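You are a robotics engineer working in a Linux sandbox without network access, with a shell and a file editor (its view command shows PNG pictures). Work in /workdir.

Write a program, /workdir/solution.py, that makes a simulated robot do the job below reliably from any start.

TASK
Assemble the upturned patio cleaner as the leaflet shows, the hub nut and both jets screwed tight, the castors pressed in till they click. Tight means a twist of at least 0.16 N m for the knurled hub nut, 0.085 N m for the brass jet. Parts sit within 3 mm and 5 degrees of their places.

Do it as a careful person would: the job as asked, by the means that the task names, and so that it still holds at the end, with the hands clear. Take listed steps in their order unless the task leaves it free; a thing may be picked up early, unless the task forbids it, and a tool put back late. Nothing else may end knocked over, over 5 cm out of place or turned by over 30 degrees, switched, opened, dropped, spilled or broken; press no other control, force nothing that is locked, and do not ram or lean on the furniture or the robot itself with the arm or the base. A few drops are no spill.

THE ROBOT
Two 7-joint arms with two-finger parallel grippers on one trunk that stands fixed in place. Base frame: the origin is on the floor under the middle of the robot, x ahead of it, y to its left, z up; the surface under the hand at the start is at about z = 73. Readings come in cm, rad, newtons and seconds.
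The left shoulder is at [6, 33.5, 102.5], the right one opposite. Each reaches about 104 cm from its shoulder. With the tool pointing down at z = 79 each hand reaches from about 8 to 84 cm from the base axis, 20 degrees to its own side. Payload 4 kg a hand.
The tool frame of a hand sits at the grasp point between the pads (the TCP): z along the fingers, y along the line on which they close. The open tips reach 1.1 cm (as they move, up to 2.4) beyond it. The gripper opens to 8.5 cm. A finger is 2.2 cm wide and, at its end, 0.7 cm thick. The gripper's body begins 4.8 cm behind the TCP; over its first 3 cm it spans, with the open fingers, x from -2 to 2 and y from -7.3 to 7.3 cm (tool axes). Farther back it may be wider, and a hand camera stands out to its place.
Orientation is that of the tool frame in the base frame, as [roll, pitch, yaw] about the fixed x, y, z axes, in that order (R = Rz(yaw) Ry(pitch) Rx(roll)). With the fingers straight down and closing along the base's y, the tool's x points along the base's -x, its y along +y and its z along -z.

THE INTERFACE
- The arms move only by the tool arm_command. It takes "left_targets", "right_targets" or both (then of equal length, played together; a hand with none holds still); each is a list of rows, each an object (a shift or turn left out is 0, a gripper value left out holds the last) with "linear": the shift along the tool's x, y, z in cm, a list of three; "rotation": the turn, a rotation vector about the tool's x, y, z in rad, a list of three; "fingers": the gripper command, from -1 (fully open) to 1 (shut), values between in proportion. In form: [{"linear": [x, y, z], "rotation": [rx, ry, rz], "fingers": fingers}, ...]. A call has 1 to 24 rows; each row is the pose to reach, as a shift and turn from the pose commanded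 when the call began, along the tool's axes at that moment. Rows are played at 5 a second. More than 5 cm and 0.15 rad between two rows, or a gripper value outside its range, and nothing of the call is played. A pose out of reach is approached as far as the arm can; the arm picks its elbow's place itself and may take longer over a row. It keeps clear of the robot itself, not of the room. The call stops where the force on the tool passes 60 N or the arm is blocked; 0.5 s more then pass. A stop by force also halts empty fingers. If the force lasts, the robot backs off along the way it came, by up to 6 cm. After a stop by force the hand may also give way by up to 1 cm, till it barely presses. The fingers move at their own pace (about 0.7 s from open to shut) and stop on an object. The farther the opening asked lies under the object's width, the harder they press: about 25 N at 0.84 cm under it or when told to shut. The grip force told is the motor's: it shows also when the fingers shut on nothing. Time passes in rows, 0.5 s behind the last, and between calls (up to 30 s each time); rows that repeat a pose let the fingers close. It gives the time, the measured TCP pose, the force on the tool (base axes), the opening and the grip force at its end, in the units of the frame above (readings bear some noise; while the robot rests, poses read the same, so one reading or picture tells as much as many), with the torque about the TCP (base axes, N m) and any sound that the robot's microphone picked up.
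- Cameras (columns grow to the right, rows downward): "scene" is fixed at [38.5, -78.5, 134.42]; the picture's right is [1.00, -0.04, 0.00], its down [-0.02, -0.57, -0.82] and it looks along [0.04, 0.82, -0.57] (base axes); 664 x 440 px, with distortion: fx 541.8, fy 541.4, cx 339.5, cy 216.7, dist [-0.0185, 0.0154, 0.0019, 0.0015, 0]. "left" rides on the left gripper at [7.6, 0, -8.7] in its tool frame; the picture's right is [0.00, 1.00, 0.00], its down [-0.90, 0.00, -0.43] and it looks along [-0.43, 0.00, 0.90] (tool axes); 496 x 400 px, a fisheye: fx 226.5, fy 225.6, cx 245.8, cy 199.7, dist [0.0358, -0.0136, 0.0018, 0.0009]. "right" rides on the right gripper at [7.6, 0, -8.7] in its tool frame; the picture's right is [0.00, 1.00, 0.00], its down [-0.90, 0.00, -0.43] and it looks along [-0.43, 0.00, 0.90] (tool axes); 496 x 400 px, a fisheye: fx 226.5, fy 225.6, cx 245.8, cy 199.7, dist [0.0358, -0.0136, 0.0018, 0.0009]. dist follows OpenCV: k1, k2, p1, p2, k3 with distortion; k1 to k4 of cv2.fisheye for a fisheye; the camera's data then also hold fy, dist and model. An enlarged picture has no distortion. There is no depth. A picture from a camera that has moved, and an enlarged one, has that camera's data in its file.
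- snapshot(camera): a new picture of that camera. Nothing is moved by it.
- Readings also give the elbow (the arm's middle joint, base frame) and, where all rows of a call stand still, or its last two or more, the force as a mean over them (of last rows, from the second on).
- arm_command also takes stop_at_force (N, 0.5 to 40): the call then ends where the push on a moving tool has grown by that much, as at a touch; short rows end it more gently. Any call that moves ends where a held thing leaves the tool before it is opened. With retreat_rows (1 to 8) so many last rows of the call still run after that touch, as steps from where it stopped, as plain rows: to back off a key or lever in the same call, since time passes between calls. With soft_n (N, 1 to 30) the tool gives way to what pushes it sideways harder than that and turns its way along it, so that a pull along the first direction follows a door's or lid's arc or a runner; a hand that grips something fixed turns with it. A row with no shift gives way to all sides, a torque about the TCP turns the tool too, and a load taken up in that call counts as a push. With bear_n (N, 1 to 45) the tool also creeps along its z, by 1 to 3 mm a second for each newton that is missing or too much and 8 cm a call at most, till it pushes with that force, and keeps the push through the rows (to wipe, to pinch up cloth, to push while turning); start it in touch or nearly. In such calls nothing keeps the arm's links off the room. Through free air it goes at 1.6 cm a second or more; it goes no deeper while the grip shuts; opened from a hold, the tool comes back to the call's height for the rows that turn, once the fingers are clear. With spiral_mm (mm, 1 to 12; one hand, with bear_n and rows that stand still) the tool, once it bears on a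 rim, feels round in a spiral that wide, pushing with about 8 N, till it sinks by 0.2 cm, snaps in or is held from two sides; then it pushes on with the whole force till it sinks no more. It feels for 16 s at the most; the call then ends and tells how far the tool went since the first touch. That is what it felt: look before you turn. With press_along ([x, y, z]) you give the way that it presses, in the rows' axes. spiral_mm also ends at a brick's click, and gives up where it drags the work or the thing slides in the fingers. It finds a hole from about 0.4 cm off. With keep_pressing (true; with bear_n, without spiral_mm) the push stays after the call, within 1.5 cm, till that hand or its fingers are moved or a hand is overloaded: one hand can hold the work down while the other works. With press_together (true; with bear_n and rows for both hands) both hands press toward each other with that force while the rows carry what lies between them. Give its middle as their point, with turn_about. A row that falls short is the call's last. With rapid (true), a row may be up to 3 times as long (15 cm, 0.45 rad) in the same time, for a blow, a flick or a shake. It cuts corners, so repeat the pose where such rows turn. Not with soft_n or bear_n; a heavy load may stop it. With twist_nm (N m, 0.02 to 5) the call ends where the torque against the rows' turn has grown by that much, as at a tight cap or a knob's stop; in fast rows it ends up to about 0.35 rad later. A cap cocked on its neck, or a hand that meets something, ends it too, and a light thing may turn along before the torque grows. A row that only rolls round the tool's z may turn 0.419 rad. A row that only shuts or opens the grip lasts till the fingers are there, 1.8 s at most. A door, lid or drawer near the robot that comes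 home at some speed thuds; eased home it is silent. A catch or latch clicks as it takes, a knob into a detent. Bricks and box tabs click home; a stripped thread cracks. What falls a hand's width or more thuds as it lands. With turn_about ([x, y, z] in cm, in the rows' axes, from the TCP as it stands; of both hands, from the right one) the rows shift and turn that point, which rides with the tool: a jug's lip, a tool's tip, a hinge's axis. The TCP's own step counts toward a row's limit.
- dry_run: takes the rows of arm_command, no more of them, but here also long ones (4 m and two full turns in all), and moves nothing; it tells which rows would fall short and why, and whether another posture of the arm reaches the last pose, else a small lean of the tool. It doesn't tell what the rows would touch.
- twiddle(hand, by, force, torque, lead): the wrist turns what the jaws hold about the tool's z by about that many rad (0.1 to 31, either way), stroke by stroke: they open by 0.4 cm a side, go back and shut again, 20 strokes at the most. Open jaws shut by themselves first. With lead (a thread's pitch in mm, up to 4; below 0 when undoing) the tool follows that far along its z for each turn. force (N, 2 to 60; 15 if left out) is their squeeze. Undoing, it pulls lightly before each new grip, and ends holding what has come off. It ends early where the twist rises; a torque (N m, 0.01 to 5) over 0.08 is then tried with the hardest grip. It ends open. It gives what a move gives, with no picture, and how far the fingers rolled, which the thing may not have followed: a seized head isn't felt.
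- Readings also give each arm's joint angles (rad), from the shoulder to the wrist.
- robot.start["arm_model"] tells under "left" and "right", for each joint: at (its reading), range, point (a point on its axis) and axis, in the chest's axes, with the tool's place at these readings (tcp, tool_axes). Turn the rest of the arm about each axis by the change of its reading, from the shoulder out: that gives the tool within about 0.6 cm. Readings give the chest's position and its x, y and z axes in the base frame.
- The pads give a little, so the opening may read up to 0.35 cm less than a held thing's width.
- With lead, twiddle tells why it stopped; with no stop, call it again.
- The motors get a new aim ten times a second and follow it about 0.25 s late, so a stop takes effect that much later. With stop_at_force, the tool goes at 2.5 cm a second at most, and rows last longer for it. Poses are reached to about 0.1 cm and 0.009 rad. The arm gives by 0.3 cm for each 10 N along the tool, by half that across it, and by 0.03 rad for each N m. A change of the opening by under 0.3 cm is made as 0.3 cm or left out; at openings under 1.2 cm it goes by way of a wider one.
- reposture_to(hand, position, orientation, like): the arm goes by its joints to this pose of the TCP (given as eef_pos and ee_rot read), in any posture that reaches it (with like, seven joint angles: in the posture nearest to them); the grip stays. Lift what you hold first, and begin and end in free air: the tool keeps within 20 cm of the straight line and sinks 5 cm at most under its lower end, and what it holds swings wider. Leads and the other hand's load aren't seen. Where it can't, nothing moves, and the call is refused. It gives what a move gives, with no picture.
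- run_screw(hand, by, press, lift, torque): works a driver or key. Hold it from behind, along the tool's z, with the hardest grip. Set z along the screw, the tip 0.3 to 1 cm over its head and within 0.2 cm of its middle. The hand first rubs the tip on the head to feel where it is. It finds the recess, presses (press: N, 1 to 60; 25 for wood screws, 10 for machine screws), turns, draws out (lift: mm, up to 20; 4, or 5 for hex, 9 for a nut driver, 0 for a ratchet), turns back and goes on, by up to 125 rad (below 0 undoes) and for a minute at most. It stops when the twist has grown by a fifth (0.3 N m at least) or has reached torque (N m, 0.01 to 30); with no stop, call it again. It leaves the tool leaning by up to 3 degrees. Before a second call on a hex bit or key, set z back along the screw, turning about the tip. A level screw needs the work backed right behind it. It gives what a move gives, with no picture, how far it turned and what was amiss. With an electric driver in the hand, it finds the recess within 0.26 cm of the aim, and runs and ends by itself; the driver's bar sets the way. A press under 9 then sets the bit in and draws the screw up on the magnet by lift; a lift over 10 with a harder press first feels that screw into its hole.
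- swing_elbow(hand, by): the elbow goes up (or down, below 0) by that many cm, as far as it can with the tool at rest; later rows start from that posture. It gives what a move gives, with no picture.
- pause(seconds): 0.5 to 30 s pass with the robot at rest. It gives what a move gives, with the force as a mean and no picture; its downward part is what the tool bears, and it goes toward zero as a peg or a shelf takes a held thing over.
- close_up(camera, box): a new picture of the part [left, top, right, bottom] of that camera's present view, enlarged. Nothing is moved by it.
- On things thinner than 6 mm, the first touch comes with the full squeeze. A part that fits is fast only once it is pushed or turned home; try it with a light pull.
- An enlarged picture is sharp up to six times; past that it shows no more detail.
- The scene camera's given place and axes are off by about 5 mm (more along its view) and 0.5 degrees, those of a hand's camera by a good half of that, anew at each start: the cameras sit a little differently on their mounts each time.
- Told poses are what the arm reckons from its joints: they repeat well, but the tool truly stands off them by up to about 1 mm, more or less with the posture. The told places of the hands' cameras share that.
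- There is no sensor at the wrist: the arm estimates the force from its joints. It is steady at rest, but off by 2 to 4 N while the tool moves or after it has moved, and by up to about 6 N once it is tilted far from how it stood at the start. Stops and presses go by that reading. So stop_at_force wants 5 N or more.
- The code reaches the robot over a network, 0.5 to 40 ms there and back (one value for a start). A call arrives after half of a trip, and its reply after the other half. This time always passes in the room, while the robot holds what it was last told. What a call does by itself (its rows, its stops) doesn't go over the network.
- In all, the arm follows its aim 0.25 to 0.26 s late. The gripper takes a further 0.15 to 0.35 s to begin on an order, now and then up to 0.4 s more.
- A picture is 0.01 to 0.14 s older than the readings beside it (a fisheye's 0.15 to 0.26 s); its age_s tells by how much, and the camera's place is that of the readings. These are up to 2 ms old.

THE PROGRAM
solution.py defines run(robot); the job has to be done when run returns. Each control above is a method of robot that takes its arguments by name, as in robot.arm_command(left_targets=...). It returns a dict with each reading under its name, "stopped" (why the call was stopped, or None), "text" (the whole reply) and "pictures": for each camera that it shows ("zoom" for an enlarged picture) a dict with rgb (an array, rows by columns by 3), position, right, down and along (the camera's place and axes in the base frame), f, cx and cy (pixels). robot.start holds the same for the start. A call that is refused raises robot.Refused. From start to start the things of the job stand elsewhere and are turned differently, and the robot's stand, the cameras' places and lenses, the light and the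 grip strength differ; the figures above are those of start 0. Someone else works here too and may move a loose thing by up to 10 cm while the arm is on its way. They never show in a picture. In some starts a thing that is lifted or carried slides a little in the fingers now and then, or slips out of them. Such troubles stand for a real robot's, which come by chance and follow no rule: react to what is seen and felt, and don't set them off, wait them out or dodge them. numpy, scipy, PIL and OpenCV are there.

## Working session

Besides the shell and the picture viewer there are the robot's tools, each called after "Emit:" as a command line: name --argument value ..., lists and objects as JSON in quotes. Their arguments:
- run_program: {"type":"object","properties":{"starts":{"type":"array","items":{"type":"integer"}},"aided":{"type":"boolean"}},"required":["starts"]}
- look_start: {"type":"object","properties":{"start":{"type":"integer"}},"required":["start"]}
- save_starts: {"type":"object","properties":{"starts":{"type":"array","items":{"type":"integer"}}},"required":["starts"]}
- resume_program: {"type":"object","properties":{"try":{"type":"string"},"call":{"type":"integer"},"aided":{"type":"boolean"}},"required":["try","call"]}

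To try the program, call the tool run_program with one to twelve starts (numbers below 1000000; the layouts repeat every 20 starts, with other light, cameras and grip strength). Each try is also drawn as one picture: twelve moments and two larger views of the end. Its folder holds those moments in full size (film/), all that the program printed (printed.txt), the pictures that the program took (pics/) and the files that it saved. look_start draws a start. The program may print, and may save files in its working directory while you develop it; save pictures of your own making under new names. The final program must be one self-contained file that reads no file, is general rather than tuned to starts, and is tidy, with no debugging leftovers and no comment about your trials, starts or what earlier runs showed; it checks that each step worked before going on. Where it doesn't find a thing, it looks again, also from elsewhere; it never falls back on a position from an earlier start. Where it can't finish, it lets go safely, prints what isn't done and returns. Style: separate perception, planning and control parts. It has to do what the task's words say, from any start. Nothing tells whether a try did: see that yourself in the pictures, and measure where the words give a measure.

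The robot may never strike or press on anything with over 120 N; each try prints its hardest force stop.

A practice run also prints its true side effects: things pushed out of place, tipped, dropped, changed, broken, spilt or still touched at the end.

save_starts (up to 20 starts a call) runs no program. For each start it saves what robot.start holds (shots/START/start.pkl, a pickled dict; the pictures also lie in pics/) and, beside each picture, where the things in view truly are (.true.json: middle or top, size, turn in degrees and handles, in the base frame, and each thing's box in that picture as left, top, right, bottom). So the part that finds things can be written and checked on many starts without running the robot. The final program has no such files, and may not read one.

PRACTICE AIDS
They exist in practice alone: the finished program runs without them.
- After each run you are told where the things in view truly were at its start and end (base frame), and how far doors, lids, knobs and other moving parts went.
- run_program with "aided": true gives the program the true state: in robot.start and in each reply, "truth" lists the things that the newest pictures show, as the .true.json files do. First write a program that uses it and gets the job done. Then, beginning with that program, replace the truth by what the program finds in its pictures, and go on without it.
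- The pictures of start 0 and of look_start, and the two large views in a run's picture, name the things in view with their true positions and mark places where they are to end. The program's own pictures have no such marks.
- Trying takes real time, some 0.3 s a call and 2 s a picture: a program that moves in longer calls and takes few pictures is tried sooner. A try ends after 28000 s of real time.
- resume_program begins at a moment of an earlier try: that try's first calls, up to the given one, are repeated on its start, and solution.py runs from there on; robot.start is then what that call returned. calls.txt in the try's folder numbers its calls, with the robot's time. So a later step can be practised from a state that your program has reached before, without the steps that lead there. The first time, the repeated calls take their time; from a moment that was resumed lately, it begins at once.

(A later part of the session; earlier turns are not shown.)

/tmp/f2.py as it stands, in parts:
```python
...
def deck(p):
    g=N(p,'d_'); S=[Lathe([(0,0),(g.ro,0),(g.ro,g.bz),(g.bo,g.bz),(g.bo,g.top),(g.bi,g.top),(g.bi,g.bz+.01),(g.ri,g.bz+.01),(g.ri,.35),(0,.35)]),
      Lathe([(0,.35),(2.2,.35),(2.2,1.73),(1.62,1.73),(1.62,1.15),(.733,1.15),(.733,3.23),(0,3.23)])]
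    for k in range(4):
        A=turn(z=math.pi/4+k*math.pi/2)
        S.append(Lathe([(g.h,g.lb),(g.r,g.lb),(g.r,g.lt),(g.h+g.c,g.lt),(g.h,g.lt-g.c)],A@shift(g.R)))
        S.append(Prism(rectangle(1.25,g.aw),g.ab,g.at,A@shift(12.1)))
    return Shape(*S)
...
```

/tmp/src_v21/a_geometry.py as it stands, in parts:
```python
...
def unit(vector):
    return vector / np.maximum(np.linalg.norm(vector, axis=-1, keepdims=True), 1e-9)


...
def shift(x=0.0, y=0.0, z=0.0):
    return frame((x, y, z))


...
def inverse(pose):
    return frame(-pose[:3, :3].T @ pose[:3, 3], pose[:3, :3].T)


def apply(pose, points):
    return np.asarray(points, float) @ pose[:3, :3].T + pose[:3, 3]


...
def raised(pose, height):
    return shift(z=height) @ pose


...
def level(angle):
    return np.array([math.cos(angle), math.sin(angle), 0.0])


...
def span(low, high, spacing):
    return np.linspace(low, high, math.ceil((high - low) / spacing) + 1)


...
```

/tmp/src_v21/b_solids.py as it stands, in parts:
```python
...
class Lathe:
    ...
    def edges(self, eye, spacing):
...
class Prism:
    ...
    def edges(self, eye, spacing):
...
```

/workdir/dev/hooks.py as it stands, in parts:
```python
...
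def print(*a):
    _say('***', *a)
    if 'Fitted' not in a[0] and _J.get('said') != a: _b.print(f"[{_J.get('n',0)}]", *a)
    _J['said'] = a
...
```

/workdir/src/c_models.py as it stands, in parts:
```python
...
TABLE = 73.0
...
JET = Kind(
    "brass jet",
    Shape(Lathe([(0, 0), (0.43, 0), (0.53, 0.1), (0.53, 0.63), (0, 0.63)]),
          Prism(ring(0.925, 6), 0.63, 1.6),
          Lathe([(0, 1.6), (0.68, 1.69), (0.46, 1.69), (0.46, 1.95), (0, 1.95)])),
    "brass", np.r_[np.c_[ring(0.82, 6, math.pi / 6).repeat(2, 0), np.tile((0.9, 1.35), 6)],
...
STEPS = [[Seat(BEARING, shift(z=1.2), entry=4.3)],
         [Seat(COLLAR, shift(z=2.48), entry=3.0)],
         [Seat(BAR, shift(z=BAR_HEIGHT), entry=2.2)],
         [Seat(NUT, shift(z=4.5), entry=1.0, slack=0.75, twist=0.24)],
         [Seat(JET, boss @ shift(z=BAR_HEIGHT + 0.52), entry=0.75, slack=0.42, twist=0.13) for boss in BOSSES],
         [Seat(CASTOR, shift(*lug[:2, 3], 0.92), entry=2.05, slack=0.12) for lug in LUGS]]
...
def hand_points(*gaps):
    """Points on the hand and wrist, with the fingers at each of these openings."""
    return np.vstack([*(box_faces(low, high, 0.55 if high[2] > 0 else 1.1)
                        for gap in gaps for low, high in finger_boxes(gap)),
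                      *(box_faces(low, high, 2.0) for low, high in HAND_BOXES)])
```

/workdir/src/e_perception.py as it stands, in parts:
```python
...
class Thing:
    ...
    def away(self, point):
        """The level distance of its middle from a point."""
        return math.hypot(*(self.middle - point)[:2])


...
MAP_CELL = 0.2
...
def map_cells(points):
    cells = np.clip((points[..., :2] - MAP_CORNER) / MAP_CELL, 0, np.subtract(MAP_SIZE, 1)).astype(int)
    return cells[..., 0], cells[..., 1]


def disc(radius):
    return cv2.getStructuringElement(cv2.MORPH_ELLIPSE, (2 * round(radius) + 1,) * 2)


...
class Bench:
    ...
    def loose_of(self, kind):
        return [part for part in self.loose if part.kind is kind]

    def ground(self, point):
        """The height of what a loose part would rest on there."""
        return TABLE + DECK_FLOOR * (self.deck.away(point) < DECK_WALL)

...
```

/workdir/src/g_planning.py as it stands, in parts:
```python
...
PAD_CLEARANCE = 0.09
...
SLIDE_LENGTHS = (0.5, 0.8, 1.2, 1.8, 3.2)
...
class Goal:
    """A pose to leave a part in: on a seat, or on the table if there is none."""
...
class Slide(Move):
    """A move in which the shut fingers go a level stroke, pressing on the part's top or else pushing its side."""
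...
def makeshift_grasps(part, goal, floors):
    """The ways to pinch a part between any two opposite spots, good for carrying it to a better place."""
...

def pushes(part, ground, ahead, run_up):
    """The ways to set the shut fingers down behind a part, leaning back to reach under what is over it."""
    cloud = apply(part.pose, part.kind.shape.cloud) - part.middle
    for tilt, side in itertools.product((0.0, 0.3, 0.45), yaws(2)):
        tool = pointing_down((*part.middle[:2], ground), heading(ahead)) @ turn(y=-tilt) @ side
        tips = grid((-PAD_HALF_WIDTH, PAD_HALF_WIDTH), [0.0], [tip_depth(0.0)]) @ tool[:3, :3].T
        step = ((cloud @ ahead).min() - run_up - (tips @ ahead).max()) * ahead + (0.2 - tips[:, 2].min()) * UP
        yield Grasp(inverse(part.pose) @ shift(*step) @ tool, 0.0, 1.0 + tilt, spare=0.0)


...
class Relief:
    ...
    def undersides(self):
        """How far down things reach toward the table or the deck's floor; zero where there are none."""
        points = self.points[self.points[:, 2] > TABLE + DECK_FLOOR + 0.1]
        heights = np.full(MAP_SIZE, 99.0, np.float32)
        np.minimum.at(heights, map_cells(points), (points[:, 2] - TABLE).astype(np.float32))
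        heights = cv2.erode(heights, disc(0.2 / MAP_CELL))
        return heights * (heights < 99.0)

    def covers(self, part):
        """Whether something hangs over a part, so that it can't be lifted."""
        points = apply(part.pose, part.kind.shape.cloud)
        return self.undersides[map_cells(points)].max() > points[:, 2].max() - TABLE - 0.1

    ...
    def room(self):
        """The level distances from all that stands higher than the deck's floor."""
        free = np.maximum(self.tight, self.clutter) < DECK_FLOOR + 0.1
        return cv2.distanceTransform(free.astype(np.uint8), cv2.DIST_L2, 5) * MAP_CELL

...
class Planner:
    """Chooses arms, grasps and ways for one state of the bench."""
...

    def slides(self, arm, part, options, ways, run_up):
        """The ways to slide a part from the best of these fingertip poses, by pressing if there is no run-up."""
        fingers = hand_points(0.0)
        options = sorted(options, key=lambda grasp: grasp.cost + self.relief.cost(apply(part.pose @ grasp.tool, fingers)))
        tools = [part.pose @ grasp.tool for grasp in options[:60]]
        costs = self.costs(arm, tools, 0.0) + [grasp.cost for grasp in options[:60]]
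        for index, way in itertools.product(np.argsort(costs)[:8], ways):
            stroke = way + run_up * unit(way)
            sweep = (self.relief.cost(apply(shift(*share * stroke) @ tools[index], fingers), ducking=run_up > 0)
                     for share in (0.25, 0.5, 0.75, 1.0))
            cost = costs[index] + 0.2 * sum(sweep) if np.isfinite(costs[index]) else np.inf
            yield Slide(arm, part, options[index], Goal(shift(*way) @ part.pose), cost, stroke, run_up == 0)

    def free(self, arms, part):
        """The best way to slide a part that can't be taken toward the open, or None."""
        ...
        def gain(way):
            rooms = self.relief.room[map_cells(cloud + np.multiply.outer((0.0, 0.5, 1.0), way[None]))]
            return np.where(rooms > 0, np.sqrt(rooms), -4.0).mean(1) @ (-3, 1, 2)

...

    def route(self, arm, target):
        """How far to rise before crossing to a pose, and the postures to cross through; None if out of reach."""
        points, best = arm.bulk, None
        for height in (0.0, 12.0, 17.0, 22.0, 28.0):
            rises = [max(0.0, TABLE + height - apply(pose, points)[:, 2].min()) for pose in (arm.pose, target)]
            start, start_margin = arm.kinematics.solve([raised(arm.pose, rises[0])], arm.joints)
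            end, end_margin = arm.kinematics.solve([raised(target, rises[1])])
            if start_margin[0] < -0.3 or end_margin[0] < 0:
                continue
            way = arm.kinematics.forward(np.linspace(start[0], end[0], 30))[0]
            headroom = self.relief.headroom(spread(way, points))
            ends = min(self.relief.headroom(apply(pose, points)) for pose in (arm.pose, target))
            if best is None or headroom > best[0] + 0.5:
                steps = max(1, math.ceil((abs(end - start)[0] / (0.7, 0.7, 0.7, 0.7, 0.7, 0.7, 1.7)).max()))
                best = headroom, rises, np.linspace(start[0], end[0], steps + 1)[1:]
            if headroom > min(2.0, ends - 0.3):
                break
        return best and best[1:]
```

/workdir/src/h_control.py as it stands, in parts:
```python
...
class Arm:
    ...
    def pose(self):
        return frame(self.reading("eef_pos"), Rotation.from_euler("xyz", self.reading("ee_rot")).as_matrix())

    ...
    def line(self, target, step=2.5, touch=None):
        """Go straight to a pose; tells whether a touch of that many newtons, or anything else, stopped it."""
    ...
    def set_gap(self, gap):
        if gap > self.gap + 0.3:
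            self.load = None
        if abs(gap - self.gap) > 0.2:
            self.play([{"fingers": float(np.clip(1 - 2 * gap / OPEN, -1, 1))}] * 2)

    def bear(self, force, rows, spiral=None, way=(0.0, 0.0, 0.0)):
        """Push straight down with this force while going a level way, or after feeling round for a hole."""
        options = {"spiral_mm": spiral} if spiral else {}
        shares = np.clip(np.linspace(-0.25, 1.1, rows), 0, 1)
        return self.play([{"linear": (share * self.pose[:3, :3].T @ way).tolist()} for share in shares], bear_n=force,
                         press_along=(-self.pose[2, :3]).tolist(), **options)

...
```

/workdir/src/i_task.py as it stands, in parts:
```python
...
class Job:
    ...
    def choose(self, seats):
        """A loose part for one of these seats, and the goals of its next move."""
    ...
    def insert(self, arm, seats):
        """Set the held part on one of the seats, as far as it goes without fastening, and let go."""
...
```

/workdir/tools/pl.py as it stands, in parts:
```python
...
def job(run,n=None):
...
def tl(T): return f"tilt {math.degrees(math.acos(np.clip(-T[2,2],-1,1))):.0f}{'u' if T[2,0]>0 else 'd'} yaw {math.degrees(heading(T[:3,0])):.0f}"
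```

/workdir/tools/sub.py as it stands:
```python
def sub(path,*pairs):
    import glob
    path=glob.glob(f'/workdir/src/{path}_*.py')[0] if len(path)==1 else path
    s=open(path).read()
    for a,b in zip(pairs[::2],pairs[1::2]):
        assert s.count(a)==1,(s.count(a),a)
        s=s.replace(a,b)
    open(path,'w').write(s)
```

View /tmp/m.png

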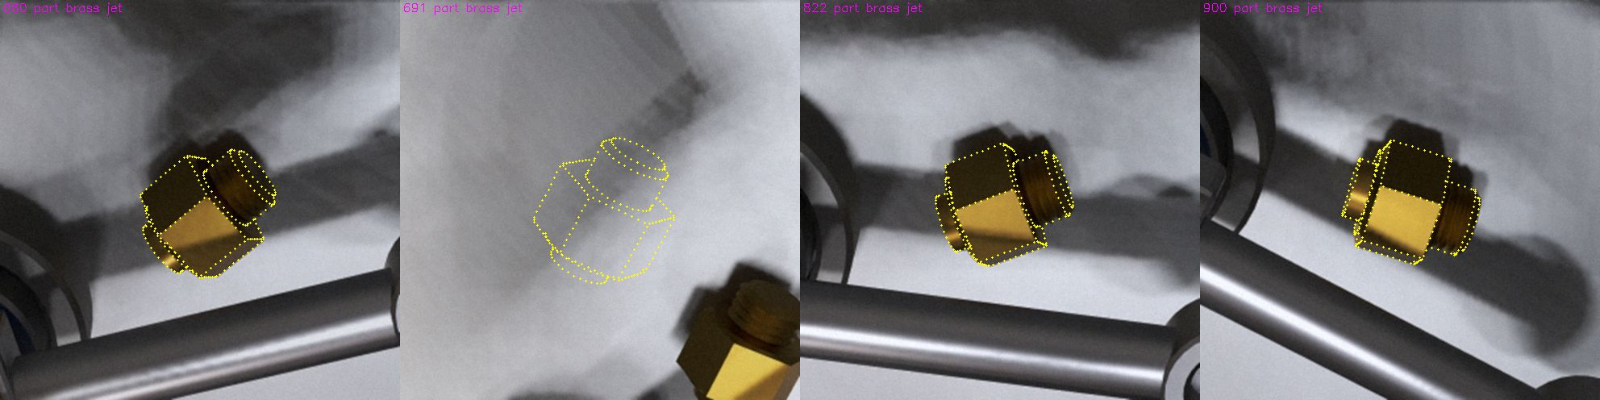

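```bash
cd /workdir; sed -n 205,231p src/c_models.py; python3 - <<'E'
import sys; sys.path.insert(0,'/workdir/tools')
from sub import sub
sub('g', '''    """A move in which the shut fingers go a level stroke, pressing on the part's top or else pushing its side."""
''','''    """A move by a level stroke: the fingers pinch the part or else, shut, press on its top or push its side."""
''','''        """The ways to slide a part from the best of these fingertip poses, by pressing if there is no run-up."""
        fingers = hand_points(0.0)
        options = sorted(options, key=lambda grasp: grasp.cost + self.relief.cost(apply(part.pose @ grasp.tool, fingers)))
        tools = [part.pose @ grasp.tool for grasp in options[:60]]
        costs = self.costs(arm, tools, 0.0) + [grasp.cost for grasp in options[:60]]
        for index, way in itertools.product(np.argsort(costs)[:8], ways):
            stroke = way + run_up * unit(way)
            sweep = (self.relief.cost(apply(shift(*share * stroke) @ tools[index], fingers), ducking=run_up > 0)
                     for share in (0.25, 0.5, 0.75, 1.0))
            cost = costs[index] + 0.2 * sum(sweep) if np.isfinite(costs[index]) else np.inf
            yield Slide(arm, part, options[index], Goal(shift(*way) @ part.pose), cost, stroke, run_up == 0)
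''','''        """The ways to slide a part from the best of these grasps; a push has a run-up."""
        def fingers(grasp):
            return apply(part.pose @ grasp.tool, hand_points(round(grasp.width, 1), round(grasp.width + grasp.spare, 1)))

        options = sorted(options, key=lambda grasp: grasp.cost + self.relief.cost(fingers(grasp)))[:60]
        if not options:
            return
        costs = [grasp.cost for grasp in options] + self.costs(
            arm, [part.pose @ grasp.tool for grasp in options], [grasp.width for grasp in options], options[0].spare)
        for index, way in itertools.product(np.argsort(costs)[:8], ways):
            grasp, stroke = options[index], way + run_up * unit(way)
            if np.isfinite(costs[index]):
                sweep = sum(self.relief.cost(fingers(grasp) + share * stroke, ducking=run_up > 0)
                            for share in (0.25, 0.5, 0.75, 1.0))
                yield Slide(arm, part, grasp, Goal(shift(*way) @ part.pose), costs[index] + 0.2 * sweep, stroke,
                            pressing=not run_up and not grasp.width)
''','''        moves = []
        for arm in arms:
            moves += self.slides(arm, part, list(presses(part)), sum(rays, []), 0.0)
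            for ways, run_up in itertools.product(filter(None, rays), (0.4, 1.2)):
                moves += self.slides(arm, part, pushes(part, self.bench.ground(part.middle), unit(ways[0]), run_up),
                                     ways, run_up)
        for move in moves:
            move.cost -= 2 * gain((move.goal.pose - part.pose)[:3, 3])
''','''        ground, moves = self.bench.ground(part.middle), []
        for arm in arms:
            moves += self.slides(arm, part, pinches(part, ground), sum(rays, []), 0.0)
            moves += self.slides(arm, part, presses(part), sum(rays, []), 0.0)
            for ways, run_up in itertools.product(filter(None, rays), (0.4, 1.2)):
                moves += self.slides(arm, part, pushes(part, ground, unit(ways[0]), run_up), ways, run_up)
        for move in moves:
            move.cost -= (0.7 if move.pressing else 2.0) * gain((move.goal.pose - part.pose)[:3, 3])
''','''def presses(part):
''','''def pinches(part, ground):
    """The ways to pinch a part where there is little room."""
    for grasp in makeshift_grasps(part, part.pose, [(part.pose, ground + PAD_CLEARANCE)]):
        yield dataclasses.replace(grasp, spare=0.7)


def presses(part):
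''')
sub('i','''        """Draw a part along under a light press, or push it."""
''','''        """Move a part along the ground."""
''','''        if move.pressing:
            arm.bear(8.0, 24, way=move.stroke)
''','''        if move.grasp.width:
            arm.set_gap(0.0)
            arm.line(shift(*move.stroke) @ raised(arm.pose, 0.05), 0.3, touch=7.0)
            arm.set_gap(arm.gap + move.grasp.spare)
        elif move.pressing:
            arm.bear(8.0, 24, way=move.stroke)
''')
E
cat > /tmp/t2.py <<'E'
import sys; sys.path.insert(0,'/workdir/tools')
from pl import *
for run,n in (('027_start49',665),('032_start49',818),('032_start49',893)):
    J=job(run,n); seats=[s for s in STEPS[4] if s not in J.done]
    for k in range(4):
        t=time.time(); m,g=J.choose(seats)
        print(run,n,type(m).__name__,m.part.middle,f'cost {m.cost:.2f} w {m.grasp.width:.2f}',tl(m.part.pose@m.grasp.tool),getattr(m,'stroke',''),getattr(m,'pressing',''),f'{time.time()-t:.1f}s')
        if not isinstance(m,Slide): break
        m.part.pose=m.goal.pose
E
python3 /tmp/t2.py; cat tools/mc.py
```

```text
def tip_depth(gap):
    """How far the finger tips reach beyond the tool's origin at this opening."""
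    return float(np.interp(gap, (0, 1.05, 2.1, 3.25, 4.25, 5.9, 8.5), (2.38, 2.41, 2.4, 2.3, 2.2, 1.88, 1.1)))


def finger_boxes(gap):
    """Boxes, in the tool's frame, round both fingers' pads, backs, knuckles and links."""
    tip, inner = tip_depth(gap), gap / 2
    for half, near, far, top, end in ((PAD_HALF_WIDTH, 0.0, 0.7, 3.8, 0.0), (0.75, 0.7, 1.4, 3.8, 0.55),
                                      (1.4, 0.0, 1.7, 4.3, 3.8), (1.5, 0.0, 3.3, 5.3, 4.3),
                                      (1.5, 0.0, 4.0, 6.1, 5.3), (2.0, 0.0, 5.0, 7.3, 6.1)):
        outer = min(inner + far, 7.6)
        yield (-half, inner + near, tip - top), (half, outer, tip - end)
        yield (-half, -outer, tip - top), (half, -inner - near, tip - end)


def hand_corners(gap):
    """The corners of the boxes round what the hand's camera sees of the hand."""
    return [grid(*zip(low, high)) for low, high in (*finger_boxes(gap), HAND_BOXES[0])]


@functools.cache
def hand_points(*gaps):
    """Points on the hand and wrist, with the fingers at each of these openings."""
    return np.vstack([*(box_faces(low, high, 0.55 if high[2] > 0 else 1.1)
                        for gap in gaps for low, high in finger_boxes(gap)),
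                      *(box_faces(low, high, 2.0) for low, high in HAND_BOXES)])
027_start49 665 Slide [45.93 -5.68 74.12] cost -3.92 w 0.00 tilt 17d yaw -180 [0.9 0.  0. ] False 1.2s
# mc.py KIND N SEED : how often a dropped part can be taken
import sys; sys.path.insert(0,'/workdir/tools')
from pl import *
RUNS=['022_start31','022_start32','022_start33','022_start34','020_start20','020_start21','020_start24','020_start28']
def case(kind,rng,mode):
    J=job(rng.choice(RUNS)); b=J.bench
    for st in STEPS:
        if st[0].kind is kind: seats=st; break
        for s in st: b.fitted[s]=np.eye(4); J.done.add(s); b.loose=[p for p in b.loose if p.kind is not s.kind]
    b.loose=[p for p in b.loose if p.kind is not kind]
    c=b.deck.pose[:3,3]
    def free(p):
        cl=apply(p.pose,kind.shape.cloud[::3])
        if any(o.kind.shape.holds(apply(inverse(o.pose),cl[cl[:,2]>p.bottom+.08])).any() for o in b.things): return False
        return b.clutter[map_cells(cl)].max()<1.35
    for _ in range(500):
        poses=kind.rests if rng.random()<.7 or not kind.falls else kind.falls
        R=turn(z=rng.uniform(0,7))@poses[rng.integers(len(poses))]
        R=shift(*-apply(R,kind.middle)[:2])@R
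        d=level(rng.uniform(0,7))
        if mode in('in','inwall'): p=c+d*10.8*math.sqrt(rng.random()); g=TABLE+DECK_FLOOR
        elif mode=='bar': p=apply(b.deck.pose,(rng.uniform(-9,9),rng.uniform(-.8,.8),0)); g=TABLE+DECK_FLOOR
        elif mode in('out','outwall'): p=c+d*rng.uniform(11.5,16); g=TABLE; d=-d
        else: p=apply(b.rack[0].pose,(rng.uniform(-12,12),rng.choice([-1,1])*rng.uniform(2,5),0)); g=TABLE
        t=Thing(kind,shift(p[0],p[1],g)@R)
        if not free(t): continue
        if mode.endswith('wall'):
            for _ in range(120):
                u=Thing(kind,shift(*.1*d)@t.pose)
                if not free(u): break
                t=u
        return J,t,seats
    return None
if __name__=='__main__':
    for name in sys.argv[1].split(','):
        kind=getattr(M,name); out=[]
        for mode in (sys.argv[3].split(',') if len(sys.argv)>3 else ('in','inwall','out','outwall','rack')):
            res=''; t0=time.time()
            for i in range(int(sys.argv[2])):
                r=case(kind,np.random.default_rng([i,len(mode),len(name)]),mode)
                if r is None: res+='- '; continue
                J,t,seats=r; J.bench.loose.append(t)
                c=''
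                for k in range(4):
                    try: m,g=J.choose(seats)
                    except Setback: c+='x'; break
                    if isinstance(m,Slide): c+='>' if m.pressing else '}'; t.pose=m.goal.pose; continue
                    c+='S' if m.goal.seat else 'd' if m.cost<DEAD_END else 'e'; break
                res+=c+' '
            print(name,mode,res,f'{(time.time()-t0)/int(sys.argv[2]):.1f}s',flush=True)Traceback (most recent call last):
  File "/tmp/t2.py", line 6, in <module>
    t=time.time(); m,g=J.choose(seats)
                       ~~~~~~~~^^^^^^^
  File "/workdir/src/i_task.py", line 204, in choose
    raise Setback(f"there is no way to take the {seats[0].kind.name}")
sol.Setback: there is no way to take the brass jet
```

```bash
cd /workdir; cat > /tmp/t3.py <<'E'
import sys; sys.path.insert(0,'/workdir/tools')
from pl import *
J=job('027_start49',665); seats=[s for s in STEPS[4] if s not in J.done]
p=J.bench.loose_of(JET)[0]; base=p.pose.copy()
for dx in (0.5,0.8,0.86,1.0,1.2,1.5):
    p.pose=shift(dx)@base
    P=Planner(J.bench,p,seats); g=J.bench.ground(p.middle)
    out=[]
    for name,o in (('pinch',list(pinches(p,g))),('press',list(presses(p)))):
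        ms=list(P.slides(J.arms[1],p,o,[np.array([1.8,0,0])],0.0))
        out.append((name,len(o),len(ms),min([m.cost for m in ms],default=None)))
    m=P.free(J.arms,p)
    print(dx,P.relief.covers(p),out,m and (m.stroke,m.grasp.width,m.pressing,round(m.cost,1)))
E
python3 /tmp/t3.py
```

```text
0.5 True [('pinch', 314, 0, None), ('press', 384, 0, None)] None
0.8 True [('pinch', 314, 0, None), ('press', 336, 8, np.float64(2.1874714474837478))] (array([3.2, 0. , 0. ]), 0.0, True, np.float64(-3.5))
0.86 True [('pinch', 314, 0, None), ('press', 336, 8, np.float64(2.187350052596099))] (array([3.2, 0. , 0. ]), 0.0, True, np.float64(-2.6))
1.0 True [('pinch', 314, 0, None), ('press', 288, 8, np.float64(2.187066659789874))] (array([3.2, 0. , 0. ]), 0.0, True, np.float64(-1.6))
1.2 True [('pinch', 314, 0, None), ('press', 384, 8, np.float64(2.1491147337175467))] (array([3.2, 0. , 0. ]), 0.0, True, np.float64(-0.7))
1.5 True [('pinch', 314, 0, None), ('press', 336, 8, np.float64(0.6860528584897713))] (array([3.2, 0. , 0. ]), 0.0, True, np.float64(-1.3))
```

```bash
cd /workdir; cat > /tmp/t3.py <<'E'
import sys; sys.path.insert(0,'/workdir/tools')
from pl import *
J=job('027_start49',665); seats=[s for s in STEPS[4] if s not in J.done]
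p=J.bench.loose_of(JET)[0]; base=p.pose.copy()
print(J.bench.bar_play, J.bench.deck.pose)
P=Planner(J.bench,p,seats)
for y in (-4.5,-5.1,-5.7,-6.3,-6.9,-7.5):
    print(y,P.relief.tight[map_cells(np.array([(x,y,0) for x in span(44,49,.2)]))].round(1))
for dx in (0.86,1.2,1.5,2.0):
    p.pose=shift(dx)@base; g=J.bench.ground(p.middle)
    o=list(pinches(p,g))
    c=[P.relief.cost(apply(p.pose@a.tool,hand_points(round(a.width,1),round(a.width+.7,1)))) for a in o]
    cl=apply(p.pose,JET.shape.cloud)
    print(dx,np.isfinite(c).sum(),cl.min(0),cl.max(0),max(apply(p.pose@a.tool,hand_points(round(a.width,1)))[apply(p.pose@a.tool,hand_points(round(a.width,1)))[:,2]<77.4][:,0].min() for a in o))
E
python3 /tmp/t3.py; grep -n "^JET\|^BAR\|^BOSS" -A7 src/c_models.py | head -60
```

```text
0.0 [[ 0.07 -1.   -0.   46.33]
 [ 1.    0.07  0.   -1.16]
 [-0.   -0.    1.   72.97]
 [ 0.    0.    0.    1.  ]]
-4.5 [0.2 0.2 0.2 0.2 0.2 3.8 4.1 4.1 4.3 4.3 4.3 4.3 4.3 3.8 3.8 0.2 0.2 0.2 0.2 0.2 0.2 0.2 0.2 0.2 0.2 0.2]
-5.1 [0.2 0.2 0.2 0.2 0.2 4.  4.1 4.1 4.3 4.3 4.3 4.1 4.1 0.2 0.2 0.2 0.2 0.2 0.2 0.2 0.2 0.2 0.2 0.2 0.2 0.2]
-5.7 [0.2 0.2 0.2 0.2 0.2 4.  4.3 4.3 4.3 4.3 4.3 4.1 4.1 0.2 0.2 0.2 0.2 0.2 0.2 0.2 0.2 0.2 0.2 0.2 0.2 0.2]
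-6.3 [0.2 0.2 0.2 0.2 0.2 4.1 4.3 4.3 4.3 4.3 4.3 4.  4.  0.2 0.2 0.2 0.2 0.2 0.2 0.2 0.2 0.2 0.2 0.2 0.2 0.2]
-6.9 [0.2 0.2 0.2 0.2 0.2 4.1 4.3 4.3 4.3 4.3 4.1 4.  4.  0.2 0.2 0.2 0.2 0.2 0.2 0.2 0.2 0.2 0.2 0.2 0.2 0.2]
-7.5 [0.2 0.2 0.2 3.8 3.8 4.3 4.3 4.3 4.3 4.3 4.1 3.8 3.8 0.2 0.2 0.2 0.2 0.2 0.2 0.2 0.2 0.2 0.2 0.2 0.2 0.2]
0.86 0 [45.73 -6.74 73.32] [47.74 -4.6  74.93] 46.054866743639295
1.2 0 [46.07 -6.74 73.32] [48.08 -4.6  74.93] 46.3948667436393
1.5 0 [46.37 -6.74 73.32] [48.38 -4.6  74.93] 46.694866743639295
2.0 2 [46.87 -6.74 73.32] [48.88 -4.6  74.93] 47.194866743639295
91:BOSSES = [side @ shift(7.8) for side in yaws(2)]
92:BAR = Kind(
93-    "spray bar",
94-    Shape(Prism(rectangle(1.44, 1.14), 0, 1.18, hole=rectangle(0.63, 0.43)),
95-          *(Lathe([(0, 0), (0.97, 0), (0.97, 1.2), (0.685, 1.2), (0.585, 1.1), (0.585, 0.37), (0, 0.37)], boss)
96-            for boss in BOSSES),
97-          *(Lathe([(0, 1.3), (0.52, 1.3), (0.52, 7), (0, 7)], side @ shift(z=0.57) @ turn(y=QUARTER))
98-            for side in yaws(2))),
99-    "bare", np.r_[grid((-8.6, -7, -4, -1, 1, 4, 7, 8.6), [0.0], (-0.01, 1.2)), grid((-1, 0, 1), (-1.15, 1.15), [0.6])],
--
103:BAR_SWING = 16.6
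104:BOSS_GRIPS = [Grip(boss @ shift(z=0.6), 1.94, (0.0, 0.55)) for boss in BOSSES]
105-
106-NUT = Kind(
107-    "hub nut",
108-    Shape(Lathe([(0, 1.1), (0.42, 1.1), (0.42, 0), (1.38, 0), (1.38, 1.26), (1.21, 1.47), (0, 1.47)])),
109-    "gleam", np.r_[spots(0.5, 1.48), spots(0.9, -0.01), spots(1.39, 0.7)[::2]],
110-    rests=[np.eye(4)], falls=[upside_down(1.47), *all_round(on_edge(1.38, 1.47), 24)],
111-    grips=round_grips(1.39, 0.05, 1.25), keep_off=0.3)
--
113:JET = Kind(
114-    "brass jet",
115-    Shape(Lathe([(0, 0), (0.43, 0), (0.53, 0.1), (0.53, 0.63), (0, 0.63)]),
116-          Prism(ring(0.925, 6), 0.63, 1.6),
117-          Lathe([(0, 1.6), (0.68, 1.69), (0.46, 1.69), (0.46, 1.95), (0, 1.95)])),
118-    "brass", np.r_[np.c_[ring(0.82, 6, math.pi / 6).repeat(2, 0), np.tile((0.9, 1.35), 6)],
119-                   grid((-0.2, 0.2), (-0.2, 0.2), (-0.01, 1.96))],
120-    rests=all_round(on_edge(0.8, 1.95), 30),
--
184:BAR_HEIGHT = 3.28
185-THREAD_LEAD_MM = 1.25
186-STEPS = [[Seat(BEARING, shift(z=1.2), entry=4.3)],
187-         [Seat(COLLAR, shift(z=2.48), entry=3.0)],
188-         [Seat(BAR, shift(z=BAR_HEIGHT), entry=2.2)],
189-         [Seat(NUT, shift(z=4.5), entry=1.0, slack=0.75, twist=0.24)],
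190-         [Seat(JET, boss @ shift(z=BAR_HEIGHT + 0.52), entry=0.75, slack=0.42, twist=0.13) for boss in BOSSES],
191-         [Seat(CASTOR, shift(*lug[:2, 3], 0.92), entry=2.05, slack=0.12) for lug in LUGS]]
```

```bash
cd /workdir; python3 - <<'E'
import sys; sys.path.insert(0,'/workdir/tools')
from sub import sub
sub('g', 'def makeshift_grasps(part, goal, floors):','def makeshift_grasps(part, goal, floors, least_hold=0.3):',
'span(max(x.min(), -4.2), min(x.max(), 4.2), max(0.3, np.ptp(x) / 20))','span(max(x.min() - 0.6, -4.2), min(x.max() + 0.6, 4.2), max(0.3, np.ptp(x) / 20))',
'if hold > 0.3 and','if hold > least_hold and',
'''    """The ways to pinch a part where there is little room."""
    for grasp in makeshift_grasps(part, part.pose, [(part.pose, ground + PAD_CLEARANCE)]):''','''    """The ways to pinch a part where there is little room, if only with the pads' edges."""
    for grasp in makeshift_grasps(part, part.pose, [(part.pose, ground + PAD_CLEARANCE)], least_hold=0.0):''')
E
python3 /tmp/t3.py | tail -4; python3 /tmp/t2.py
```

```text
0.86 0 [45.73 -6.74 73.32] [47.74 -4.6  74.93] 46.621715416366435
1.2 0 [46.07 -6.74 73.32] [48.08 -4.6  74.93] 46.96171541636644
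1.5 2 [46.37 -6.74 73.32] [48.38 -4.6  74.93] 47.261715416366435
2.0 8 [46.87 -6.74 73.32] [48.88 -4.6  74.93] 47.761715416366435
027_start49 665 Slide [45.93 -5.68 74.12] cost -3.92 w 0.00 tilt 17d yaw -180 [0.9 0.  0. ] False 1.3sTraceback (most recent call last):
  File "/tmp/t2.py", line 6, in <module>
    t=time.time(); m,g=J.choose(seats)
                       ~~~~~~~~^^^^^^^
  File "/workdir/src/i_task.py", line 204, in choose
    raise Setback(f"there is no way to take the {seats[0].kind.name}")
sol.Setback: there is no way to take the brass jet
```

```bash
cd /workdir; python3 - <<'E'
import sys,re; sys.path.insert(0,'/workdir/tools')
from sub import sub
s=open('src/g_planning.py').read()
a=s.index('    def slides(self'); b=s.index('    def route(self')
s=s[:a]+'''    def slides(self, arms, part, options, approach, strokes):
        """The ways to slide a part, with the fingers set down in the best of these grasps, but an approach away."""
        def fingers(grasp):
            gaps = round(grasp.width, 1), round(grasp.width + grasp.spare, 1)
            return apply(part.pose @ grasp.tool, hand_points(*gaps))

        back = inverse(part.pose) @ shift(*-approach) @ part.pose
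        options = [dataclasses.replace(grasp, tool=back @ grasp.tool) for grasp in options]
        ducking = approach.any()
        ranks = [grasp.cost + self.relief.cost(fingers(grasp) + approach, ducking) for grasp in options]
        options = [options[index] for index in np.argsort(ranks)[:60] if np.isfinite(ranks[index])]
        for arm in arms if options else ():
            costs = [grasp.cost for grasp in options] + self.costs(
                arm, [part.pose @ grasp.tool for grasp in options], [grasp.width for grasp in options], options[0].spare)
            for index, stroke in itertools.product(np.argsort(costs)[:min(8, np.isfinite(costs).sum())], strokes):
                sweep = sum(self.relief.cost(fingers(options[index]) + approach + share * stroke, ducking)
                            for share in (0.0, 0.35, 0.7, 1.0))
                yield Slide(arm, part, options[index], Goal(shift(*stroke) @ part.pose), costs[index] + 0.2 * sweep,
                            approach, stroke)

    def free(self, arms, part):
        """The best way to slide a part that can't be taken toward the open, or None."""
        cloud = apply(part.pose, part.kind.shape.cloud[::len(part.kind.shape.cloud) // 150])

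        def gain(stroke):
            rooms = self.relief.room[map_cells(cloud + np.multiply.outer((0.0, 0.5, 1.0), stroke[None]))]
            return np.where(rooms > 0, np.sqrt(rooms), -4.0).mean(1) @ (-3, 1, 2)

        rays = [[stroke for stroke in np.outer(SLIDE_LENGTHS, level(index * math.pi / 8)) if gain(stroke) > 0.3]
                for index in range(16)]
        ground = self.bench.ground(part.middle)
        holds = list(pinches(part, ground))
        moves = list(self.slides(arms, part, presses(part), np.zeros(3), sum(rays, [])))
        for strokes in filter(None, rays):
            ahead = unit(strokes[0])
            moves += self.slides(arms, part, holds, -ahead, [stroke for stroke in strokes if stroke @ ahead > 1])
            for run_up in (0.4, 1.2):
                moves += self.slides(arms, part, pushes(part, ground, ahead), run_up * ahead, strokes)
        for move in moves:
            move.cost -= (0.7 if move.pressing else 2.0) * gain(move.stroke)
        return min((move for move in moves if np.isfinite(move.cost)), key=lambda move: move.cost, default=None)

'''+s[b:]
open('src/g_planning.py','w').write(s)
sub('g','''    """A move by a level stroke: the fingers pinch the part or else, shut, press on its top or push its side."""

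    stroke: np.ndarray
    pressing: bool
''','''    """A move along the ground: the fingers go a level approach, pinch or push the part, and go a level stroke.

    Without an approach they press on its top instead.
    """

    approach: np.ndarray
    stroke: np.ndarray

    @property
    def pressing(self):
        return not self.approach.any()
''','def pushes(part, ground, ahead, run_up):','def pushes(part, ground, ahead):',
'''set the shut fingers down behind a part''','''set the shut fingers against a part's back''',
'(cloud @ ahead).min() - run_up - (tips','(cloud @ ahead).min() - (tips')
sub('i','''        if move.grasp.width:
            arm.set_gap(0.0)
            arm.line(shift(*move.stroke) @ raised(arm.pose, 0.05), 0.3, touch=7.0)
            arm.set_gap(arm.gap + move.grasp.spare)
        elif move.pressing:
            arm.bear(8.0, 24, way=move.stroke)
        else:
            arm.line(shift(*move.stroke) @ arm.pose, 0.2, touch=7.0)
            arm.line(raised(tool, 0.1), 0.5)
''','''        if move.pressing:
            arm.bear(8.0, 24, way=move.stroke)
        elif move.grasp.width:
            arm.line(shift(*move.approach) @ arm.pose, 0.2, touch=7.0)
            arm.set_gap(0.0)
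            arm.line(shift(*move.stroke) @ raised(arm.pose, 0.05), 0.3, touch=7.0)
            arm.set_gap(arm.gap + move.grasp.spare)
        else:
            arm.line(shift(*move.approach + move.stroke) @ arm.pose, 0.2, touch=7.0)
            arm.line(raised(tool, 0.1), 0.5)
''')
E
python3 /tmp/t2.py; (python3 tools/mc.py JET 14 bar,inwall > /tmp/mc1.txt &) ; timeout 500 python3 tools/mc.py BEARING,NUT 8 inwall; cat /tmp/mc1.txt
```

```text
027_start49 665 Slide [45.93 -5.68 74.12] cost -3.92 w 0.00 tilt 17d yaw -180 [0.5 0.  0. ] False 1.6s
BEARING inwall }S }S d }d }S }S }S }S  5.9s
NUT inwall >S }d }S >d >>d }S >d >S  17.0s
JET bar >d >S >d }>d x x }>e >>d - >d >S }x >d >S  3.3s
JET inwall }d }S }d }S >e }d >e }d }d }d }d >d }e }d  8.4sTraceback (most recent call last):
  File "/tmp/t2.py", line 6, in <module>
    t=time.time(); m,g=J.choose(seats)
                       ~~~~~~~~^^^^^^^
  File "/workdir/src/i_task.py", line 204, in choose
    raise Setback(f"there is no way to take the {seats[0].kind.name}")
sol.Setback: there is no way to take the brass jet
```

```bash
cd /workdir; cat > /tmp/t3.py <<'E'
import sys; sys.path.insert(0,'/workdir/tools')
from pl import *
J=job('027_start49',665); seats=[s for s in STEPS[4] if s not in J.done]
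J.bench.bar_play=-0.052
p=J.bench.loose_of(JET)[0]; base=p.pose.copy()
P=Planner(J.bench,p,seats)
for y in (-5.1,-5.7,-6.3):
    print(y,P.relief.tight[map_cells(np.array([(x,y,0) for x in span(44,48,.2)]))].round(1))
    print(y,P.relief.undersides[map_cells(np.array([(x,y,0) for x in span(44,48,.2)]))].round(1))
for dx in (0,0.5,0.86,1.2):
    p.pose=shift(dx)@base; g=J.bench.ground(p.middle)
    o=list(pinches(p,g))
    f=lambda a,s=0: apply(shift(s)@p.pose@a.tool,hand_points(round(a.width,1),round(a.width+.7,1)))
    c=np.array([P.relief.cost(f(a),True) for a in o]); c2=np.array([P.relief.cost(f(a,1.0)) for a in o])
    print(dx,len(o),np.isfinite(c).sum(),np.isfinite(c2).sum(),np.isfinite(c+c2).sum(), sorted({tl(p.pose@a.tool) for a,k in zip(o,c) if np.isfinite(k)}))
    print({tl(p.pose@a.tool)[:8] for a in o})
E
python3 /tmp/t3.py
```

```text
-5.1 [0.2 0.2 0.2 0.2 0.2 4.1 4.3 4.3 4.3 4.3 4.1 4.  4.  0.2 0.2 0.2 0.2 0.2 0.2 0.2 0.2]
-5.1 [0.  0.  0.  0.  0.  3.5 3.4 3.4 3.4 3.4 3.5 3.7 3.7 0.  0.  0.  0.  0.  0.  0.  0. ]
-5.7 [0.2 0.2 0.2 3.8 3.8 4.3 4.3 4.3 4.3 4.3 4.1 3.8 3.8 0.2 0.2 0.2 0.2 0.2 0.2 0.2 0.2]
-5.7 [0.  0.  0.  3.8 3.8 3.4 3.4 3.4 3.4 3.4 3.5 3.8 3.8 0.  0.  0.  0.  0.  0.  0.  0. ]
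-6.3 [0.2 0.2 0.2 4.  4.  4.3 4.3 4.3 4.3 4.3 4.  0.2 0.2 0.2 0.2 0.2 0.2 0.2 0.2 0.2 0.2]
-6.3 [0.  0.  0.  3.7 3.7 3.4 3.4 3.4 3.4 3.4 3.7 0.  0.  0.  0.  0.  0.  0.  0.  0.  0. ]
0 710 0 0 0 []
{'tilt 17d', 'tilt 17u', 'tilt 0u ', 'tilt 34d', 'tilt 34u', 'tilt 0d '}
0.5 710 0 4 0 []
{'tilt 17d', 'tilt 17u', 'tilt 0u ', 'tilt 34d', 'tilt 34u', 'tilt 0d '}
0.86 710 0 10 0 []
{'tilt 17d', 'tilt 17u', 'tilt 0u ', 'tilt 34d', 'tilt 34u', 'tilt 0d '}
1.2 710 2 16 2 ['tilt 0d yaw -30', 'tilt 0u yaw 150']
{'tilt 17d', 'tilt 17u', 'tilt 0u ', 'tilt 34d', 'tilt 34u', 'tilt 0d '}
```

```bash
cd /workdir; cat >> /tmp/t3.py <<'E'
p.pose=shift(.5)@base; o=list(pinches(p,g)); R=P.relief; rows=[]
for a in o:
    pts=f(a); cells,h=map_cells(pts),pts[:,2]-TABLE
    h2=np.where(h<R.undersides[cells]-.2,np.inf,h); bad=R.tight[cells]-h2>-.02
    rows.append((bad.sum(),tl(p.pose@a.tool),(p.pose@a.tool)[:3,3],pts[bad][:4]))
for r in sorted(rows,key=lambda r:r[0])[:16:2]: print(*r[:3],r[3].round(1).tolist())
E
python3 /tmp/t3.py | tail -8; grep -n "HAND_BOXES =" -A4 src/c_models.py
```

```text
2 tilt 17d yaw -30 [47.9  -6.46 76.06] [[47.4, -11.9, 78.4], [47.2, -12.2, 78.4]]
6 tilt 17d yaw -30 [47.63 -6.3  76.06] [[46.1, -7.0, 76.7], [46.0, -7.3, 76.7], [47.1, -11.8, 78.4], [46.0, -7.3, 76.7]]
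9 tilt 17d yaw -15 [47.67 -6.   76.06] [[47.1, -3.3, 74.5], [48.0, -1.6, 78.3], [48.6, -11.5, 78.4], [46.7, -3.6, 74.7]]
11 tilt 17d yaw -135 [45.29 -6.8  76.05] [[45.1, -5.5, 77.2], [45.2, -5.4, 76.7], [45.3, -5.3, 76.2], [45.0, -5.1, 76.7]]
11 tilt 17d yaw -120 [45.77 -6.8  76.06] [[45.3, -5.6, 77.2], [45.3, -5.4, 76.7], [45.4, -5.3, 76.2], [45.0, -5.3, 76.7]]
11 tilt 17d yaw -120 [45.61 -7.06 76.06] [[45.1, -5.8, 77.2], [45.2, -5.7, 76.7], [45.3, -5.6, 76.2], [44.9, -5.5, 76.7]]
14 tilt 17d yaw -135 [45.51 -6.59 76.05] [[45.3, -5.3, 77.2], [45.4, -5.2, 76.7], [45.6, -5.1, 76.2], [45.2, -4.9, 76.7]]
14 tilt 0d yaw -120 [45.79 -6.77 75.84] [[45.4, -5.3, 77.2], [45.4, -5.3, 76.7], [45.1, -5.1, 76.7], [44.8, -4.9, 76.7]]
200:HAND_BOXES = [((-2.2, -7.4, -10.0), (2.2, 7.4, -4.8)), ((5.9, -1.8, -12.0), (10.1, 1.8, -8.1)),
201-              ((-5.7, -4.3, -13.0), (6.0, 4.3, -8.1)), ((-5.0, -7.0, -17.5), (8.3, 7.0, -13.0)),
202-              ((-5.0, -5.0, -36.0), (5.0, 5.0, -17.5))]
203-
204-
```

```bash
cd /workdir; python3 - <<'E'
import sys,re; sys.path.insert(0,'/workdir/tools')
from sub import sub
sub('g','''        self.tight = cv2.dilate(heights, disc(0.2 / MAP_CELL))
''','''        self.bare = heights
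        self.tight = cv2.dilate(heights, disc(0.2 / MAP_CELL))
''','''        heights = cv2.erode(heights, disc(0.2 / MAP_CELL))
''','','''        if ducking:
            heights = np.where(heights < self.undersides[cells] - 0.2, np.inf, heights)
        tight, roomy, clutter = ((layer[cells] - heights).max() for layer in (self.tight, self.roomy, self.clutter))
''','''        if ducking:
            heights = np.where(heights < self.undersides[cells], np.inf, heights)
        tight, roomy, clutter = ((layer[cells] - heights).max()
                                 for layer in (self.bare if ducking else self.tight, self.roomy, self.clutter))
''','SLIDE_LENGTHS = (0.5, 0.8, 1.2, 1.8, 3.2)','SLIDE_LENGTHS = (0.5, 0.8, 1.05, 1.3, 1.8, 3.2)')
E
python3 /tmp/t2.py; timeout 500 python3 tools/mc.py JET 20 bar
```

```text
027_start49 665 Slide [45.93 -5.68 74.12] cost -13.80 w 0.00 tilt 17d yaw -180 [1.05 0.   0.  ] False 1.9s
027_start49 665 Slide [46.98 -5.68 74.12] cost -1.06 w 0.00 tilt 0d yaw 157 [3.2 0.  0. ] True 1.2s
027_start49 665 Move [50.18 -5.68 74.12] cost 3.79 w 1.85 tilt 0d yaw 111   1.3s
no start picture
no start picture
032_start49 818 Slide [46.71 -5.78 74.15] cost -2.83 w 0.00 tilt 0d yaw 180 [3.2 0.  0. ] True 1.7s
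032_start49 818 Move [49.91 -5.78 74.15] cost 4.10 w 2.02 tilt 0u yaw 135   1.3s
no start picture
no start picture
032_start49 893 Slide [46.95 -5.64 74.12] cost -0.59 w 0.00 tilt 0d yaw -180 [3.2 0.  0. ] True 1.3s
032_start49 893 Move [50.15 -5.64 74.12] cost 4.86 w 2.02 tilt 0d yaw -60   2.4s
JET bar >d >S }>d }>d }>d x }>e >>d - >d >S }x >d >S }>d }>d }>d }}>> }>e >d  4.7s
```

```bash
cd /workdir; cat > /tmp/t3.py <<'E'
import sys; sys.path.insert(0,'/workdir/tools')
from pl import *
J=job('027_start49',665); seats=[s for s in STEPS[4] if s not in J.done]
p=J.bench.loose_of(JET)[0]; base=p.pose.copy()
P=Planner(J.bench,p,seats);R=P.relief
for dx in (0.86,1.05,1.2,1.4):
    p.pose=shift(dx)@base; g=J.bench.ground(p.middle)
    o=list(pinches(p,g))
    f=lambda a,s=0: apply(shift(s)@p.pose@a.tool,hand_points(round(a.width,1),round(a.width+.7,1)))
    c=np.array([P.relief.cost(f(a),True) for a in o]); c2=np.array([P.relief.cost(f(a,1.0)) for a in o])
    print(dx,R.covers(p),len(o),np.isfinite(c).sum(),np.isfinite(c2).sum(),np.isfinite(c+c2).sum(), sorted({tl(p.pose@a.tool) for a,k in zip(o,c) if np.isfinite(k)}))
    m=P.free(J.arms,p); print(m.approach,m.stroke,m.grasp.width,m.cost)
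    rows=[]
    for a in o:
        pts=f(a); cells,h=map_cells(pts),pts[:,2]-TABLE
        h2=np.where(h<R.undersides[cells],np.inf,h); bad=R.bare[cells]-h2>-.02
        rows.append((bad.sum(),tl(p.pose@a.tool),(p.pose@a.tool)[:3,3],round(a.width,1),pts[bad][:3]))
    for r in sorted(rows,key=lambda r:r[0])[:8:2]: print('    ',*r[:4],r[4].round(1).tolist())
E
python3 /tmp/t3.py
```

```text
0.86 True 710 0 8 0 []
[0. 0. 0.] [3.2 0.  0. ] 0.0 -2.264079374073975
     1 tilt 17d yaw -30 [47.99 -6.3  76.06] 2.0 [[47.3, -12.1, 78.4]]
     1 tilt 17d yaw -30 [48.26 -6.46 76.06] 2.0 [[47.6, -12.2, 78.4]]
     2 tilt 17d yaw -15 [48.03 -6.   76.06] 2.1 [[47.6, -3.0, 74.6], [48.9, -11.8, 78.4]]
     4 tilt 17d yaw -135 [45.65 -6.8  76.05] 2.1 [[45.6, -5.4, 76.7], [45.3, -5.1, 76.7], [45.3, -5.1, 76.7]]
1.05 True 710 2 8 0 ['tilt 17d yaw -30', 'tilt 17u yaw 150']
[0. 0. 0.] [3.2 0.  0. ] 0.0 -1.0584062617861747
     0 tilt 17d yaw -30 [47.92 -6.15 76.06] 2.0 []
     1 tilt 17d yaw -30 [48.18 -6.3  76.06] 2.0 [[47.5, -12.1, 78.4]]
     1 tilt 0d yaw -15 [48.18 -6.01 75.84] 2.1 [[47.8, -1.7, 78.7]]
     1 tilt 17d yaw -15 [48.22 -6.   76.06] 2.1 [[49.1, -11.8, 78.4]]
1.2 True 710 4 10 2 ['tilt 0d yaw -15', 'tilt 0u yaw 165', 'tilt 17d yaw -30', 'tilt 17u yaw 150']
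[-0.92 -0.38 -0.  ] [2.96 1.22 0.  ] 2.069200472925507 -3.377086405195974
     0 tilt 17d yaw -30 [48.07 -6.15 76.06] 2.0 []
     0 tilt 0d yaw -15 [48.33 -6.01 75.84] 2.1 []
     1 tilt 17d yaw -45 [48.2  -6.67 76.06] 2.0 [[46.0, -12.1, 78.4]]
     1 tilt 17d yaw -30 [48.33 -6.3  76.06] 2.0 [[47.7, -12.1, 78.4]]
1.4 True 710 6 14 4 ['tilt 0d yaw -15', 'tilt 0d yaw -30', 'tilt 0u yaw 150', 'tilt 0u yaw 165', 'tilt 17d yaw -30', 'tilt 17u yaw 150']
[-0.92 -0.38 -0.  ] [2.96 1.22 0.  ] 2.0432650445518177 -2.3667076443316892
     0 tilt 0d yaw -30 [48.25 -6.14 75.84] 2.0 []
     0 tilt 17d yaw -30 [48.27 -6.15 76.06] 2.0 []
     0 tilt 0d yaw -15 [48.53 -6.01 75.84] 2.1 []
     1 tilt 17u yaw -180 [48.92 -5.67 76.05] 2.1 [[51.2, -11.1, 78.4]]
```

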